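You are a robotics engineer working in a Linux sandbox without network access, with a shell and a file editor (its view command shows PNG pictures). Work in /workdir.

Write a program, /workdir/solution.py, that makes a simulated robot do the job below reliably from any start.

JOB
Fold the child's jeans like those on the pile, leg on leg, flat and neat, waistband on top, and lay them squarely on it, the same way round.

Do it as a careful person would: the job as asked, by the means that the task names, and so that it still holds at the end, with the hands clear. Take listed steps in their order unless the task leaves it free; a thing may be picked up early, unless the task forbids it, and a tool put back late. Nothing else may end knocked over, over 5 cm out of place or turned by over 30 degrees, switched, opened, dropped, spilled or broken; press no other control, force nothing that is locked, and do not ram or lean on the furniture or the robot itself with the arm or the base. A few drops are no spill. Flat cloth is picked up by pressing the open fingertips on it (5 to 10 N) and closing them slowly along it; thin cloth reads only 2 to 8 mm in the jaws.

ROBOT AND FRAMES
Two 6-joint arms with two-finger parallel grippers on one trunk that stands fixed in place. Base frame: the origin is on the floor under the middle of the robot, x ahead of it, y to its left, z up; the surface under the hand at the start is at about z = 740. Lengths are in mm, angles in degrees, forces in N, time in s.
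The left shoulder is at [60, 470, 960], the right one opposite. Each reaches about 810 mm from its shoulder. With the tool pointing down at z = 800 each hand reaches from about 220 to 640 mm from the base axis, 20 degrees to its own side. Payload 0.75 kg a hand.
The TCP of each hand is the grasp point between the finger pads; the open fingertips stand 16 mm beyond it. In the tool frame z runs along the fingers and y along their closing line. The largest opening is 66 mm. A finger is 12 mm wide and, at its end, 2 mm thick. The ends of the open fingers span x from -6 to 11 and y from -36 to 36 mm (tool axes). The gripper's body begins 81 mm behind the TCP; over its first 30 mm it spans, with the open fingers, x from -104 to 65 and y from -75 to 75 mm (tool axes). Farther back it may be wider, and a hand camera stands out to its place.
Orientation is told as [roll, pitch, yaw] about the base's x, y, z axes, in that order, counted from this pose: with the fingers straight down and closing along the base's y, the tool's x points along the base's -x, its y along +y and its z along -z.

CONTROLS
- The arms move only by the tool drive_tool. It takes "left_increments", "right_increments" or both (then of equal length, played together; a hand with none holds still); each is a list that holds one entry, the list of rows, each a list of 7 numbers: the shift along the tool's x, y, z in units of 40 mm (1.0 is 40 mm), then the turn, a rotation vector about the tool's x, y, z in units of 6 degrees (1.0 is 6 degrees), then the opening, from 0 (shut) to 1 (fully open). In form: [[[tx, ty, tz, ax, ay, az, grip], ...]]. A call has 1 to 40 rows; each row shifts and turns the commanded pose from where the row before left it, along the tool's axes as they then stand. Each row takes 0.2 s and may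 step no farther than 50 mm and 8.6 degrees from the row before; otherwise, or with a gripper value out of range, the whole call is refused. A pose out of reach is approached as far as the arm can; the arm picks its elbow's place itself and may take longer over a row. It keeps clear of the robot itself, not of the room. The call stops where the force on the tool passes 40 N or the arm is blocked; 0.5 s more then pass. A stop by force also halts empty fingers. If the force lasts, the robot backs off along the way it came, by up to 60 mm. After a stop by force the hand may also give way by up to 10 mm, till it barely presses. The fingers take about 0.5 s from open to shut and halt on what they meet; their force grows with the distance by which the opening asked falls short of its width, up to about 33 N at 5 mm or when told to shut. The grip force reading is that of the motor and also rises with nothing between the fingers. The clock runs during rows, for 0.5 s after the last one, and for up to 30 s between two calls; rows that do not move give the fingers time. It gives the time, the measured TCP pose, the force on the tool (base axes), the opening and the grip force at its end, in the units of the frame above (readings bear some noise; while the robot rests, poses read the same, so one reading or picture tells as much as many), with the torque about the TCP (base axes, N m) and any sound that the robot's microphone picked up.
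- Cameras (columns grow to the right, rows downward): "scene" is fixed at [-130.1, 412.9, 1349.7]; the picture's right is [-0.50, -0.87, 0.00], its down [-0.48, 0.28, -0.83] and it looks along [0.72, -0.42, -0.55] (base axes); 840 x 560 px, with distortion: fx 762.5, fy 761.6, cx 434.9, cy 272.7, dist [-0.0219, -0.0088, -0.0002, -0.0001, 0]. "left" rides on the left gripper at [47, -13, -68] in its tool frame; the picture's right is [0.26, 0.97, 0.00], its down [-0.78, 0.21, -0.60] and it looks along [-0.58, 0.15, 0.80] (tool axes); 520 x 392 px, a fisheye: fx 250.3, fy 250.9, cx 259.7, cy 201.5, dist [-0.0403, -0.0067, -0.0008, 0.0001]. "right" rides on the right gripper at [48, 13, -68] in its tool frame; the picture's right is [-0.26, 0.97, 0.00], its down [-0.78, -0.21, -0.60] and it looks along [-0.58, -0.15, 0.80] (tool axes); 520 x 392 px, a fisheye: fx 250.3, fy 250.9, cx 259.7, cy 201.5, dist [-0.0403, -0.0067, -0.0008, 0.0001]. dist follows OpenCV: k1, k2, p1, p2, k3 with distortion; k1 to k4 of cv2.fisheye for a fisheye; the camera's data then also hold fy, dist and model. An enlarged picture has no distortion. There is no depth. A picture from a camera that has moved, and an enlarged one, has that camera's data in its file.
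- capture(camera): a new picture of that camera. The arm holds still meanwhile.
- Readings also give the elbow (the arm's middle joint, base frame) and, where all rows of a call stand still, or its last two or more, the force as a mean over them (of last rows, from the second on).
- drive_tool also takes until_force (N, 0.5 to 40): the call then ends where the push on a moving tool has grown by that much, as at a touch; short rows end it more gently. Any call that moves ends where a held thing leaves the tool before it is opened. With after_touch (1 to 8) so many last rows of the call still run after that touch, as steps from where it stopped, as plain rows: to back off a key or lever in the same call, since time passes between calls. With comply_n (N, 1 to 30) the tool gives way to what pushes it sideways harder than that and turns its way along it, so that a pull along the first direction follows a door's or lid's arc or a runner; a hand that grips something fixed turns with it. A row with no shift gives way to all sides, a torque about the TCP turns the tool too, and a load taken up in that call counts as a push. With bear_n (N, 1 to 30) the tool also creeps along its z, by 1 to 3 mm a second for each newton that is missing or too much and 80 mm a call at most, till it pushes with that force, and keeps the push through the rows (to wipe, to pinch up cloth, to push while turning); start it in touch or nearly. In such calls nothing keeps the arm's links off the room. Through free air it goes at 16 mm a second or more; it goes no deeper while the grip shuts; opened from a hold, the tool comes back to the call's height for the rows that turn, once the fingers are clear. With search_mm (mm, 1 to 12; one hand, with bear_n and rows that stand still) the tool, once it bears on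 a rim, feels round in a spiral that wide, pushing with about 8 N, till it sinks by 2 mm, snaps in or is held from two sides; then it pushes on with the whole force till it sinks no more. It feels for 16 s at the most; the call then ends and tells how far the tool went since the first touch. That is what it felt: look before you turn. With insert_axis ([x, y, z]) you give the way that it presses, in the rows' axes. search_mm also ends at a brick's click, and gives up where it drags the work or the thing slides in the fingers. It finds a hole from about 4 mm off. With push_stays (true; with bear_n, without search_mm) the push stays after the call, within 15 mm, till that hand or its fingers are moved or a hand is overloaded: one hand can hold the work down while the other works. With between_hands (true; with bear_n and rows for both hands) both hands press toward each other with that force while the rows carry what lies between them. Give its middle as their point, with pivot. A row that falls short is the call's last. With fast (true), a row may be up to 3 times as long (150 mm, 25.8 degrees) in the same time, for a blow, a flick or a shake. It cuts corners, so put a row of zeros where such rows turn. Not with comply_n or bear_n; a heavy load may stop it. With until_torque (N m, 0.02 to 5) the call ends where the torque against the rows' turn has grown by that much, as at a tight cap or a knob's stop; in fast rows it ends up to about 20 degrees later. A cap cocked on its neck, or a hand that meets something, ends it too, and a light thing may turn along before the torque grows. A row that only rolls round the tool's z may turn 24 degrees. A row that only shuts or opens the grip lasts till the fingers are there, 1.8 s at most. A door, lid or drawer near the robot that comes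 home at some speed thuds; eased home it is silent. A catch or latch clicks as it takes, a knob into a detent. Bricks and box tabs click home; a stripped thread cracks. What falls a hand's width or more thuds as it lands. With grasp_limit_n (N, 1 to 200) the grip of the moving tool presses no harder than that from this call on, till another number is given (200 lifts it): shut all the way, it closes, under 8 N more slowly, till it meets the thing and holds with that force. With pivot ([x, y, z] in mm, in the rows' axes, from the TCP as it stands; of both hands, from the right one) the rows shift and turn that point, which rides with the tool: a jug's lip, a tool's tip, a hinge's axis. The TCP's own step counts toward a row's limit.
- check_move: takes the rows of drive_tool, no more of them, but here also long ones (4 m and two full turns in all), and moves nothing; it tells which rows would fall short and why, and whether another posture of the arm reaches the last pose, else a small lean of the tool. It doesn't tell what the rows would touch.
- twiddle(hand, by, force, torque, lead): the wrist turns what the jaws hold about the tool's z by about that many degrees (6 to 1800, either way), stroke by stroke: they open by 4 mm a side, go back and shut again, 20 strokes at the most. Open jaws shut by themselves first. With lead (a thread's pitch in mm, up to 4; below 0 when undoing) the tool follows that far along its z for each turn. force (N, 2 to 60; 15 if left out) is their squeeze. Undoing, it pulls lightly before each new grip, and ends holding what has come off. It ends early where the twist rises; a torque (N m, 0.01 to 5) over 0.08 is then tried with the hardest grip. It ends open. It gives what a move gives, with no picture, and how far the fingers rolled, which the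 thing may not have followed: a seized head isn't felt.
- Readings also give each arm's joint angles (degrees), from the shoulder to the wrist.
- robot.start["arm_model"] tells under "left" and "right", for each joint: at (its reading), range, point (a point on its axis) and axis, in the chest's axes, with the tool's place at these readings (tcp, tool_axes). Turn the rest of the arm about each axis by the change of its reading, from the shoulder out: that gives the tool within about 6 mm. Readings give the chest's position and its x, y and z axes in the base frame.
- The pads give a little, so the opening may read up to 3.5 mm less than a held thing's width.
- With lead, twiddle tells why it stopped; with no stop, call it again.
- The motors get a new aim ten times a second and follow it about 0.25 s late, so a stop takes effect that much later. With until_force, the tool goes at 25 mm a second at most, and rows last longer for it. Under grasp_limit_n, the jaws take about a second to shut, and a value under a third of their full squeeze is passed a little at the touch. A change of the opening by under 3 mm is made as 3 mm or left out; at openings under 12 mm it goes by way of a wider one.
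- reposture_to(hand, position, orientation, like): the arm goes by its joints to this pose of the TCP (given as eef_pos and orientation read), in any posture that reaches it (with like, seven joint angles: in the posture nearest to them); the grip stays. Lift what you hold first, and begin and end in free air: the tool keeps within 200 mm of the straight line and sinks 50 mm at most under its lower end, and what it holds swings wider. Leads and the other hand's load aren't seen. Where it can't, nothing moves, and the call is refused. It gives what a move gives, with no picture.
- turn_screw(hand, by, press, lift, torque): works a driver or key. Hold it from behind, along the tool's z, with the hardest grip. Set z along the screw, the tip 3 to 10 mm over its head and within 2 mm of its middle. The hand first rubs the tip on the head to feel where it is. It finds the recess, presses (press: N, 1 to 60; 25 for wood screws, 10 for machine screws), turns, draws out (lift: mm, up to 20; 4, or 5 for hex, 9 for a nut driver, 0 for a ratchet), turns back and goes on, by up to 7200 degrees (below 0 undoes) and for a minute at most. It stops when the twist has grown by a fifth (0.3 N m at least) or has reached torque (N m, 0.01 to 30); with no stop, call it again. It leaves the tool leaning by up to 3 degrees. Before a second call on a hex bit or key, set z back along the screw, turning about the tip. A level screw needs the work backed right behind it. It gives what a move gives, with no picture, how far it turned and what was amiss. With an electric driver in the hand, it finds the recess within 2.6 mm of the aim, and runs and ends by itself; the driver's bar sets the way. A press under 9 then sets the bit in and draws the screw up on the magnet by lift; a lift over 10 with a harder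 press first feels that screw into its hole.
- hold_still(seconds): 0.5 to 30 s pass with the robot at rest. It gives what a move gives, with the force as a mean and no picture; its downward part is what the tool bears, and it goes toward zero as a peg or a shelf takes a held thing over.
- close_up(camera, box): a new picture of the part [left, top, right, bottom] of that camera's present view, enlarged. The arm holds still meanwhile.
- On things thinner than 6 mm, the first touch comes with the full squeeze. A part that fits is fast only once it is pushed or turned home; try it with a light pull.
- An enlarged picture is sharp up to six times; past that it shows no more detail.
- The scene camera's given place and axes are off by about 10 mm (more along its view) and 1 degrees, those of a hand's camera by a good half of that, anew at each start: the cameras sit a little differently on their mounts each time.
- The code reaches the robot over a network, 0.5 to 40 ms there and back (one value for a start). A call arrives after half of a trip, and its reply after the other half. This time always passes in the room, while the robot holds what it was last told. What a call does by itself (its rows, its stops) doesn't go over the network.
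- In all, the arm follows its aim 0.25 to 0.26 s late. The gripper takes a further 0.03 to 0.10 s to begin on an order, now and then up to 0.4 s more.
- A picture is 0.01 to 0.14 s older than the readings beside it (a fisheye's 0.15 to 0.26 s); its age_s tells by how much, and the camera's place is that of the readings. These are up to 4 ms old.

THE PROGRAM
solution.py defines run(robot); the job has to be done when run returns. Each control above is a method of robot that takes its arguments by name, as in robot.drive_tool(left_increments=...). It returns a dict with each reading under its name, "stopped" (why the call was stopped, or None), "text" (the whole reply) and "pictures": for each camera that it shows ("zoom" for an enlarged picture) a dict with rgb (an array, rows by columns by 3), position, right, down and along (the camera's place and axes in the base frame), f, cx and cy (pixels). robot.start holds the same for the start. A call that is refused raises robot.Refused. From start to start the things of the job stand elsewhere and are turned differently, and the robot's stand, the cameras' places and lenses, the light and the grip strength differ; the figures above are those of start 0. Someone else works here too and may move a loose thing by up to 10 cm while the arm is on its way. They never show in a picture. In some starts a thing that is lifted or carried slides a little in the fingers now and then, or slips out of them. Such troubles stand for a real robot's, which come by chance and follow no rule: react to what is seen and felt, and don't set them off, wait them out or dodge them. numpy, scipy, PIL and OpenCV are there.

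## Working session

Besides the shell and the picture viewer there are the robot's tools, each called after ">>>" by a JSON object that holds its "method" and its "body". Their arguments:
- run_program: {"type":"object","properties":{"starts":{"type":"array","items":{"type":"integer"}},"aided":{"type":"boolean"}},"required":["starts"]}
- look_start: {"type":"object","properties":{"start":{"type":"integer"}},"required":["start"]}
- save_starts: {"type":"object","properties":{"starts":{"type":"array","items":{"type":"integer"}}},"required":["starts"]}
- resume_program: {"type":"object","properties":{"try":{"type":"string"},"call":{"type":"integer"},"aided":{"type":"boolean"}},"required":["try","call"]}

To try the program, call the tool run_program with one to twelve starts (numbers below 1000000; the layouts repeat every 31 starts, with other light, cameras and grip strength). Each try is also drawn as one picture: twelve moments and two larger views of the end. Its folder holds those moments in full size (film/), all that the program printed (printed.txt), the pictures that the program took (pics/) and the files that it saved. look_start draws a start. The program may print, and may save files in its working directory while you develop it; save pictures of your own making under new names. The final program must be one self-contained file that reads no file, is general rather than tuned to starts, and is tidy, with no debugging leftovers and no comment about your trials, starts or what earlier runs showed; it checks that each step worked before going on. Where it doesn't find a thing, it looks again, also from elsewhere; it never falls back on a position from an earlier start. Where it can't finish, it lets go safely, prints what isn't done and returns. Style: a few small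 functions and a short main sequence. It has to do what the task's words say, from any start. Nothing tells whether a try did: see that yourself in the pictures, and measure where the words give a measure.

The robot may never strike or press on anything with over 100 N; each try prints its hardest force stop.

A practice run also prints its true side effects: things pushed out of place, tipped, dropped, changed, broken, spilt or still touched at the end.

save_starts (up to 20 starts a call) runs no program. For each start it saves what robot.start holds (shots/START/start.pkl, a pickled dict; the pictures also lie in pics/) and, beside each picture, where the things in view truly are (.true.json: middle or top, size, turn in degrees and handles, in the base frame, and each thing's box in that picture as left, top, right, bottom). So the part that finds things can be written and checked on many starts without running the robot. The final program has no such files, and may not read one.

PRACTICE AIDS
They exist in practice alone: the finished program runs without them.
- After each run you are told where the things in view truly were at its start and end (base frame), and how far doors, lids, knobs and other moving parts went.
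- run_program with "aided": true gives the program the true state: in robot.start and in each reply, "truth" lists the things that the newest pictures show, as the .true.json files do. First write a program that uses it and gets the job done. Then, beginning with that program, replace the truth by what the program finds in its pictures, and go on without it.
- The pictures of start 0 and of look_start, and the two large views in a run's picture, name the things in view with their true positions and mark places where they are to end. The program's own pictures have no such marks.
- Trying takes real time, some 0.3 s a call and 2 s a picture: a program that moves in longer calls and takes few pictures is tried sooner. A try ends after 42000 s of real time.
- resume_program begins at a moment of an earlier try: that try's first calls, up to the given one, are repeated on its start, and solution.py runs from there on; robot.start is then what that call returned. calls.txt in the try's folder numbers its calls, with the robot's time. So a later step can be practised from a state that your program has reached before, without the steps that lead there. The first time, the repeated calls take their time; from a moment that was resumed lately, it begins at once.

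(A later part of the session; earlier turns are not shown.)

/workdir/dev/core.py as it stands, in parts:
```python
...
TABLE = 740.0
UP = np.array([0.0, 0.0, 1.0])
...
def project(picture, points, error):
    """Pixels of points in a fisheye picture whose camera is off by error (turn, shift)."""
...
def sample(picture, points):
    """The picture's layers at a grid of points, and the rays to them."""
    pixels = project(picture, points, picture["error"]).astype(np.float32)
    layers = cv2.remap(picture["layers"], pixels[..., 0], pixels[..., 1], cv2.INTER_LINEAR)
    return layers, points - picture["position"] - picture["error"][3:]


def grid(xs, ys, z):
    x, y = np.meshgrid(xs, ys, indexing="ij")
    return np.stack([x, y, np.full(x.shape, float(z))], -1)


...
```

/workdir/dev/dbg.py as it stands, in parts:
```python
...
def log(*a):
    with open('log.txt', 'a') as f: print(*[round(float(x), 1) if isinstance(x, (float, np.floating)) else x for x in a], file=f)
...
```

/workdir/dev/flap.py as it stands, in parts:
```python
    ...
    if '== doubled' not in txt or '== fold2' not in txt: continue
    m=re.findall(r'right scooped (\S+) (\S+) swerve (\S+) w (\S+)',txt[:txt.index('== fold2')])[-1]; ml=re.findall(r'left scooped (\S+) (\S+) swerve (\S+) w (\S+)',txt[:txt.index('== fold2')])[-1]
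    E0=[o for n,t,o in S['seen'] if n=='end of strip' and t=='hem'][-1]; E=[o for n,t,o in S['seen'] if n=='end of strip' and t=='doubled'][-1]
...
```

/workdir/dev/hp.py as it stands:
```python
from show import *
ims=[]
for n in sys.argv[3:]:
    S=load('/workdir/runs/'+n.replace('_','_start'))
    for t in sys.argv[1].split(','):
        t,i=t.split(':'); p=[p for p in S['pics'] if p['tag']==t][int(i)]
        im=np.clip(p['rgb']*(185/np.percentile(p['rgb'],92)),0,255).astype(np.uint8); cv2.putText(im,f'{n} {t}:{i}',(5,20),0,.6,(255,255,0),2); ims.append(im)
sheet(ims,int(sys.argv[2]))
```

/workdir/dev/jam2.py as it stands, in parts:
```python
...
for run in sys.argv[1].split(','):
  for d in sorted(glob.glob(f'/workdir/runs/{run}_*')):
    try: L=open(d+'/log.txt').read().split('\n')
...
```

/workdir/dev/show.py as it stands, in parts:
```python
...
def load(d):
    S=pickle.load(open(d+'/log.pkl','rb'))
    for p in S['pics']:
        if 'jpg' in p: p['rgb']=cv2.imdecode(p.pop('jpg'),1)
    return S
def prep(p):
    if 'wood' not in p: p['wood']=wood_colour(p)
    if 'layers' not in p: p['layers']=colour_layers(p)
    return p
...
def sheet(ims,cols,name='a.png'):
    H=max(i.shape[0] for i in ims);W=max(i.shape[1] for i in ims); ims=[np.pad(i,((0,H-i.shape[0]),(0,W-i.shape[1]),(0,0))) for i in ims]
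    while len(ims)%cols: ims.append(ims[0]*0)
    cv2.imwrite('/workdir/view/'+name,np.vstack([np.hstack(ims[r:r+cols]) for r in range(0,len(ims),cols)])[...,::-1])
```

```bash
cd /workdir; for s in 322 353 384 415 337 368 328 359 325 334 317 311; do echo "--- $s"; sed -n '/== hem/,/== fold2/p' runs/040_start$s/log.txt | grep -E "^#|scooped" | tail -5 | cut -c1-120; done; sed -n '/== waist/,/== back/p' runs/040_start317/log.txt | head -12 | cut -c1-150
```

```text
--- 322
#66 t=72.0 r goal=[250, -161, 761] off=[0, 6, 9] ang=0 F=[-4, -5, 8] w=65.6
#68 t=73.1 r goal=[246, -145, 760] off=[7, 0, 10] ang=1 F=[0, -19, 16] w=65.3
#70 t=74.3 r goal=[241, -127, 763] off=[0, 5, 8] ang=1 F=[-2, -3, 3] w=66.0
#72 t=75.4 r goal=[241, -127, 763] off=[1, 6, 7] ang=1 F=[-2, -2, 2] w=3.4
  > right scooped 606.0 -21.2 swerve 22.0 w 3.4
--- 353
#66 t=71.7 r goal=[244, -161, 760] off=[1, 5, 11] ang=1 F=[-2, -7, 10] w=65.3
#68 t=72.8 r goal=[239, -146, 759] off=[7, 1, 11] ang=2 F=[0, -10, 9] w=65.1
#70 t=73.9 r goal=[233, -129, 762] off=[-1, 4, 8] ang=1 F=[-4, -3, 2] w=65.9
#72 t=75.1 r goal=[233, -129, 762] off=[-1, 5, 8] ang=1 F=[-4, -2, 3] w=4.2
  > right scooped 604.8 -32.2 swerve 28.0 w 4.2
--- 384
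#65 t=71.9 r goal=[245, -163, 760] off=[0, 6, 9] ang=1 F=[-3, -6, 9] w=65.5
#67 t=73.0 r goal=[240, -148, 758] off=[6, 3, 11] ang=1 F=[0, -14, 18] w=65.0
#69 t=74.3 r goal=[234, -131, 761] off=[0, 5, 9] ang=1 F=[-1, -2, 3] w=65.8
#71 t=75.5 r goal=[234, -131, 761] off=[0, 7, 9] ang=1 F=[-1, -3, 3] w=3.8
  > right scooped 604.9 -31.2 swerve 26.0 w 3.8
--- 415
#65 t=72.8 r goal=[248, -164, 760] off=[-1, 6, 9] ang=1 F=[-4, -5, 9] w=65.0
#67 t=74.0 r goal=[244, -148, 758] off=[7, 1, 11] ang=1 F=[0, -18, 19] w=64.3
#69 t=75.2 r goal=[239, -131, 761] off=[4, 2, 9] ang=1 F=[0, -8, 8] w=65.3
#71 t=76.3 r goal=[239, -131, 761] off=[1, 5, 8] ang=1 F=[-1, -1, 1] w=3.4
  > right scooped 604.4 -28.9 swerve 24.0 w 3.4
--- 337
#67 t=74.4 r goal=[252, -139, 762] off=[1, 4, 8] ang=1 F=[-3, -3, 8] w=65.6
#69 t=75.6 r goal=[249, -124, 761] off=[6, -1, 9] ang=1 F=[-2, -11, 10] w=65.1
#71 t=76.8 r goal=[246, -107, 764] off=[0, 1, 7] ang=1 F=[-1, -3, 2] w=65.9
#73 t=77.9 r goal=[246, -107, 764] off=[1, 2, 6] ang=0 F=[-1, -2, 2] w=3.2
  > right scooped 605.8 -26.9 swerve 16.0 w 3.2
--- 368
#68 t=75.7 r goal=[253, -139, 762] off=[0, 3, 9] ang=1 F=[-3, -7, 10] w=65.6
#70 t=76.9 r goal=[249, -123, 760] off=[7, -1, 11] ang=1 F=[-2, -11, 9] w=65.0
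#72 t=78.1 r goal=[246, -106, 763] off=[4, 1, 8] ang=1 F=[0, -11, 10] w=65.8
#74 t=79.3 r goal=[246, -106, 763] off=[2, 4, 8] ang=1 F=[-2, -3, 3] w=3.2
  > right scooped 607.9 -26.1 swerve 20.0 w 3.2
--- 328
#67 t=70.3 r goal=[260, -196, 765] off=[0, 3, 6] ang=1 F=[-4, -9, 12] w=65.1
#69 t=71.4 r goal=[259, -180, 765] off=[1, 2, 6] ang=1 F=[-4, -6, 8] w=65.5
#71 t=72.6 r goal=[257, -162, 768] off=[-1, 2, 4] ang=1 F=[-2, -2, 1] w=65.8
#73 t=73.9 r goal=[257, -162, 768] off=[-1, 3, 3] ang=1 F=[-1, -2, 1] w=3.1
  > right scooped 603.9 -34.9 swerve 12.0 w 3.1
--- 359
#65 t=69.9 r goal=[250, -196, 765] off=[0, 4, 6] ang=1 F=[-4, -3, 6] w=65.3
#67 t=71.0 r goal=[247, -179, 762] off=[6, 0, 9] ang=2 F=[0, -16, 18] w=64.4
#69 t=72.2 r goal=[243, -161, 765] off=[2, 2, 7] ang=1 F=[-1, -4, 6] w=65.7
#71 t=73.4 r goal=[243, -161, 765] off=[1, 4, 6] ang=1 F=[-2, -2, 3] w=3.3
  > right scooped 611.4 -24.9 swerve 22.0 w 3.3
--- 325
#67 t=73.9 r goal=[418, -79, 764] off=[1, 3, 10] ang=1 F=[-5, -5, 7] w=65.7
#69 t=75.1 r goal=[420, -64, 760] off=[6, 0, 14] ang=1 F=[-4, -10, 10] w=65.4
#71 t=76.3 r goal=[423, -46, 763] off=[8, -1, 11] ang=1 F=[-4, -9, 10] w=65.7
#73 t=77.5 r goal=[423, -46, 763] off=[2, 4, 7] ang=1 F=[0, -1, 2] w=3.1
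  > right scooped 609.3 -25.9 swerve 0.0 w 3.1
--- 334
#65 t=68.8 r goal=[277, -160, 765] off=[0, 3, 6] ang=0 F=[-3, -5, 7] w=65.8
#67 t=70.0 r goal=[279, -144, 764] off=[1, 1, 8] ang=1 F=[-2, -7, 7] w=65.8
#69 t=71.2 r goal=[282, -126, 767] off=[1, 2, 5] ang=0 F=[-2, -3, 2] w=66.1
#71 t=72.4 r goal=[282, -126, 767] off=[0, 3, 5] ang=1 F=[-2, -3, 2] w=3.5
  > right scooped 603.4 -33.8 swerve 2.0 w 3.5
--- 317
#109 t=113.3 r goal=[336, -110, 771] off=[-2, -3, -1] ang=1 F=[-5, -6, 9] w=65.1
#111 t=114.5 r goal=[333, -95, 770] off=[2, -7, -1] ang=1 F=[-2, -14, 14] w=65.1
#113 t=115.6 r goal=[331, -77, 773] off=[0, -6, -3] ang=1 F=[-2, -7, 6] w=65.8
#115 t=116.8 r goal=[331, -77, 773] off=[-2, -2, -4] ang=1 F=[-1, -3, 2] w=3.5
  > right scooped 606.0 -33.1 swerve 0.0 w 3.5
--- 311
#67 t=73.6 r goal=[335, -195, 763] off=[2, 3, 8] ang=1 F=[-5, -6, 12] w=64.7
#69 t=74.8 r goal=[336, -180, 761] off=[6, 0, 10] ang=1 F=[-5, -12, 13] w=64.6
#71 t=76.0 r goal=[337, -162, 764] off=[2, 2, 8] ang=1 F=[-3, -2, 3] w=65.5
#73 t=77.2 r goal=[337, -162, 764] off=[2, 3, 8] ang=1 F=[-5, -1, 4] w=3.4
  > right scooped 605.7 -33.5 swerve 0.0 w 3.4
== waist
#48 t=53.0 l goal=[300, 409, 790] off=[4, -5, 5] ang=1 F=[-2, -3, 3] w=65.8
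  > edge miss -1.5 bare% 0.5
#50 t=53.8 l goal=[297, 407, 779] off=[5, -4, 6] ang=1 F=[-1, 0, 4] w=65.8
#51 t=54.5 l goal=[296, 406, 768] off=[4, -4, 5] ang=1 F=[-2, -1, 4] w=65.8
#52 t=55.2 l goal=[296, 406, 766] off=[3, -4, 4] ang=1 F=[-3, -2, 4] w=65.8
#53 t=55.9 l goal=[296, 406, 764] off=[3, -4, 5] ang=1 F=[-3, -1, 7] w=65.5
      truth own [[281, -251, 749], [286, -231, 761], [248, 394, 770], [242, 395, 748]] box [[389, -233], [361, 415], [242, 395], [281, -251]] top 770.
#54 t=57.7 l goal=[300, 372, 767] off=[9, 13, 2] ang=2 F=[0, 0, 1] w=65.5
   !! stopped in row 6 (left hand): the force on the tool passed its limit at 40 N (the readings are from after the stop); the commanded pose is now t
  > TROUBLE a move was stopped (stopped in row 6 (left hand): the force on the tool passed its limit at 40 N (the readings are from after the stop); t
== back off
```

```bash
cd /workdir/dev; python3 hp.py hem:-1,doubled:-1 6 040_322 040_353 040_384 040_415 040_337 040_368 040_328 040_359 040_325 040_334 040_317 040_311; python3 -c "
import cv2; a=cv2.imread('/workdir/view/a.png'); print(a.shape); cv2.imwrite('/workdir/view/a.png',cv2.resize(a,None,fx=0.64,fy=0.64,interpolation=cv2.INTER_AREA))"
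```

```text
(1568, 3120, 3)
```

View /workdir/view/a.png

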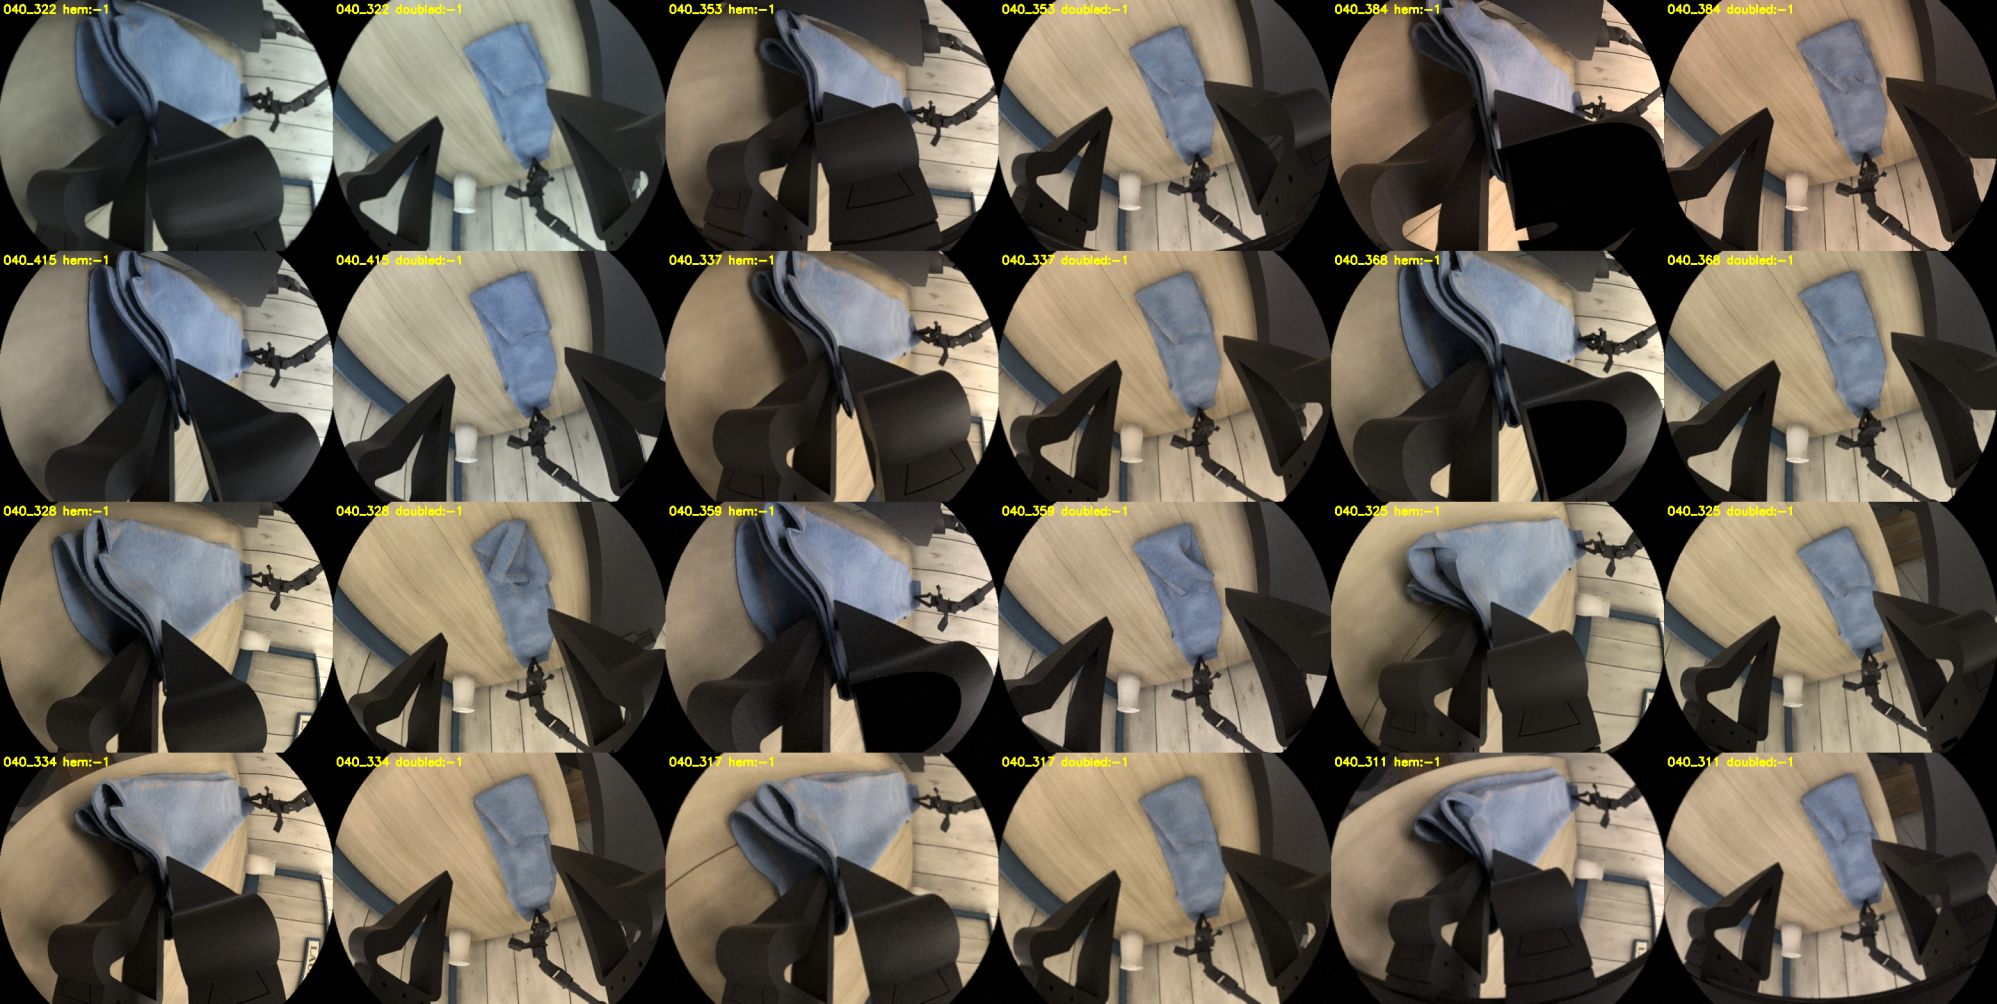

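```bash
cd /workdir/dev; cat > hc.py <<'P'
from show import *
ims=[]
x0,y0,x1,y1=map(int,sys.argv[3].split(','))
for n in sys.argv[5:]:
    S=load('/workdir/runs/'+n.replace('_','_start'))
    for t in sys.argv[1].split(','):
        t,i=t.split(':'); p=[p for p in S['pics'] if p['tag']==t][int(i)]
        im=(np.clip(p['rgb']/np.percentile(p['rgb'],96),0,1)**0.7*235).astype(np.uint8)[y0:y1,x0:x1]; im=cv2.resize(im,None,fx=float(sys.argv[4]),fy=float(sys.argv[4]),interpolation=cv2.INTER_CUBIC); cv2.putText(im,f'{n} {t}:{i}',(5,14),0,.45,(255,255,0),1); ims.append(im)
sheet(ims,int(sys.argv[2]))
P
python3 hc.py hem:-4,hem:-3,hem:-2,hem:-1 4 70,0,330,260 1.5 040_328 040_359 040_337 040_334
```

```text
(no output)
```

View /workdir/view/a.png

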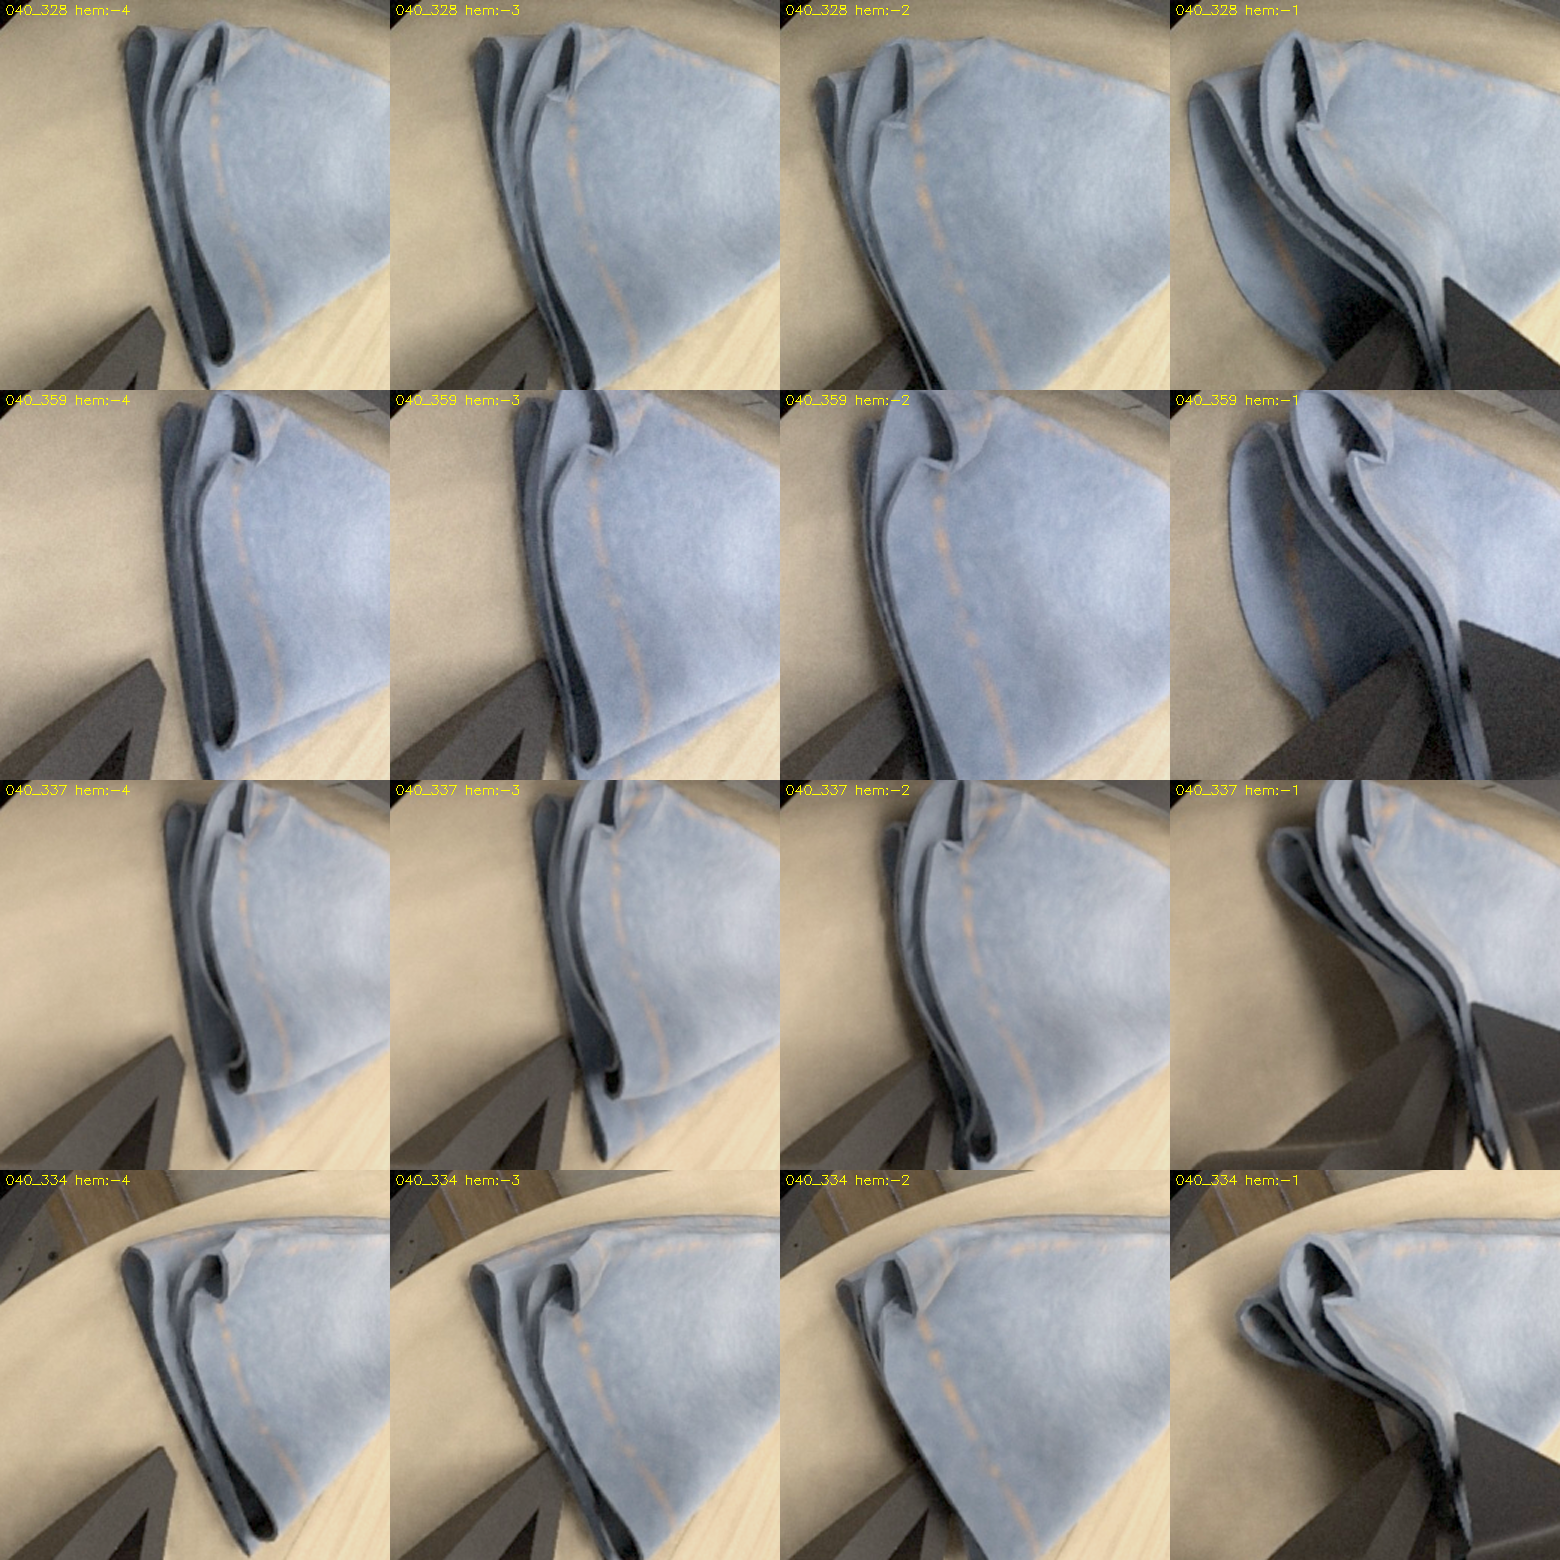

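```bash
cd /workdir/dev; cat > hang.py <<'P'
# hang.py RUNS : is the bottom layer left on the table after the hem scoop?
from show import *
import re
exec(open('see.py').read())
ims=[]
for run in sys.argv[1].split(','):
  for d in sorted(glob.glob(f'/workdir/runs/{run}_*'),key=lambda d:int(d.split('start')[-1])):
    try: S=pickle.load(open(d+'/log.pkl','rb'))
    except Exception: continue
    txt=open(d+'/log.txt').read()
    if '== fold2' not in txt: continue
    m=re.findall(r'right scooped (\S+) (\S+) swerve (\S+) w (\S+)',txt[:txt.index('== fold2')])[-1]
    p=[p for p in S['pics'] if p['tag']=='hem'][-1]; p['rgb']=cv2.imdecode(p.pop('jpg'),1); prep(p)
    tip,axes=p['tip']; ahead=axes[:,2]*[1,1,0]; ahead/=np.linalg.norm(ahead); side=-axes[:,0]*[1,1,0]; side/=np.linalg.norm(side)
    a,b,_=np.moveaxis(grid(np.arange(-22,-9),np.arange(12,30),0),-1,0)
    P=tip*[1,1,0]+(TABLE+1)*UP+a[...,None]*ahead+b[...,None]*side
    L=sample(p,P)[0]; share=L[...,0].mean()
    im=(np.clip(p['rgb']/np.percentile(p['rgb'],96),0,1)**0.7*235).astype(np.uint8)
    px=project(p,P,p['error']); 
    for q in (px[0,0],px[0,-1],px[-1,0],px[-1,-1]): cv2.circle(im,tuple(q.astype(int).tolist()),2,(255,0,0),-1)
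    im=im[20:240,70:290].copy(); s=int(d.split('start')[-1])
    cv2.putText(im,f'{run} {s} L{s%31} sw{float(m[2]):.0f}',(3,12),0,.42,(255,255,0),1); cv2.putText(im,f'{share:.2f} w{m[3]}',(3,212),0,.5,(255,255,0),1)
    ims.append((share,im))
print(np.round(sorted(s for s,_ in ims),2).tolist())
sheet([i for _,i in sorted(ims,key=lambda t:t[0])],9)
P
python3 hang.py 027,028,036,038,040
```

```text
[0.0, 0.0, 0.0, 0.0, 0.0, 0.0, 0.0, 0.0, 0.0, 0.0, 0.0, 0.0, 0.0, 0.0, 0.0, 0.009999999776482582, 0.009999999776482582, 0.009999999776482582, 0.009999999776482582, 0.009999999776482582, 0.019999999552965164, 0.019999999552965164, 0.019999999552965164, 0.019999999552965164, 0.019999999552965164, 0.019999999552965164, 0.029999999329447746, 0.03999999910593033, 0.03999999910593033, 0.03999999910593033, 0.05000000074505806, 0.05000000074505806, 0.05000000074505806, 0.05000000074505806, 0.05999999865889549, 0.05999999865889549, 0.07000000029802322, 0.07999999821186066, 0.07999999821186066, 0.10999999940395355, 0.10999999940395355, 0.12999999523162842, 0.15000000596046448, 0.1599999964237213, 0.1599999964237213, 0.17000000178813934, 0.17000000178813934, 0.18000000715255737, 0.1899999976158142, 0.2199999988079071, 0.23999999463558197, 0.2800000011920929, 0.30000001192092896, 0.3100000023841858, 0.36000001430511475, 0.36000001430511475, 0.3799999952316284, 0.41999998688697815, 0.41999998688697815, 0.5099999904632568]
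```

View /workdir/view/a.png

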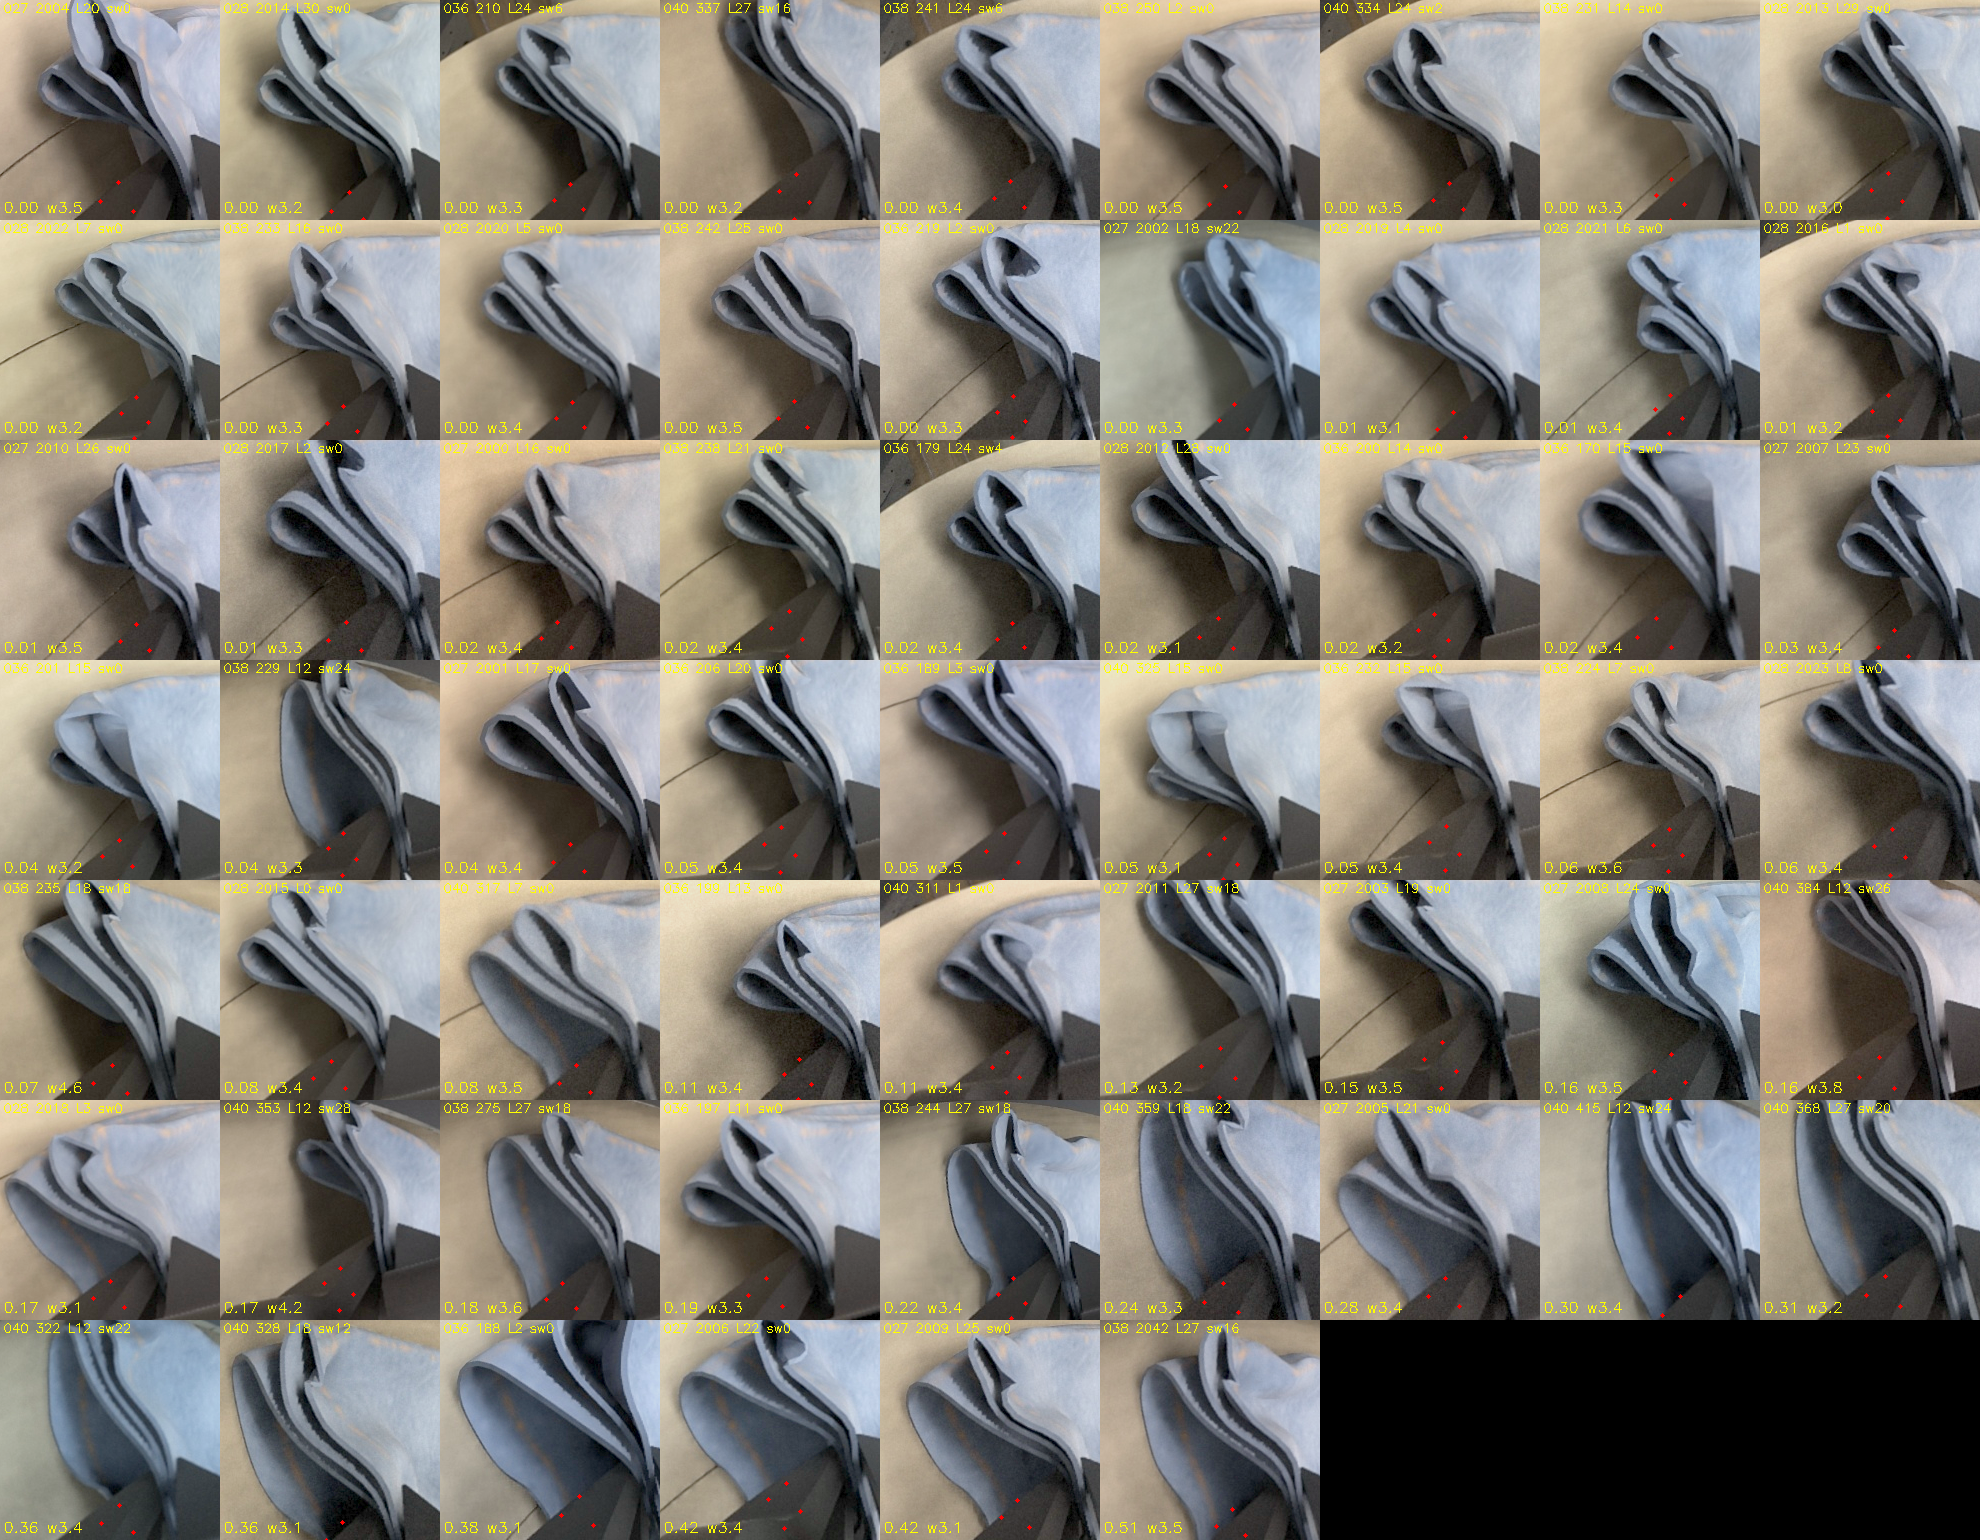

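```bash
cd /workdir/dev; sed -i 's/side=-axes\[:,0\]\*\[1,1,0\]/side=axes[:,0]*[1,1,0]/; s/np.arange(-22,-9),np.arange(12,30)/np.arange(-20,-9),np.arange(8,22)/' hang.py; sed -i 's/^print(np.round.*/print([round(float(s),2) for s in sorted(s for s,_ in ims)])/' hang.py; python3 hang.py 027,028,036,038,040; ls ../runs/040_start317; grep -n -i "hardest" -r ../runs/040_start317/*.txt | head; sed -n 50,58p ../runs/040_start317/calls.txt | cut -c1-300
```

```text
[0.0, 0.0, 0.0, 0.0, 0.0, 0.0, 0.0, 0.0, 0.0, 0.0, 0.0, 0.0, 0.0, 0.0, 0.0, 0.0, 0.0, 0.0, 0.0, 0.0, 0.0, 0.0, 0.0, 0.0, 0.0, 0.0, 0.0, 0.0, 0.0, 0.0, 0.0, 0.02, 0.02, 0.03, 0.04, 0.04, 0.05, 0.05, 0.06, 0.07, 0.09, 0.1, 0.18, 0.28, 0.6, 0.74, 0.78, 0.8, 0.8, 0.8, 0.81, 0.81, 0.83, 0.84, 0.84, 0.86, 0.87, 0.88, 0.88, 0.9]
calls.txt
film
film.png
log.pkl
log.txt
pics
printed.txt
solution.py
50 53.8 s drive_tool
51 54.5 s drive_tool
52 55.2 s drive_tool
53 55.9 s drive_tool
54 57.7 s drive_tool
55 58.4 s drive_tool
56 59.7 s drive_tool
57 61.7 s reposture_to
58 63.4 s reposture_to
```

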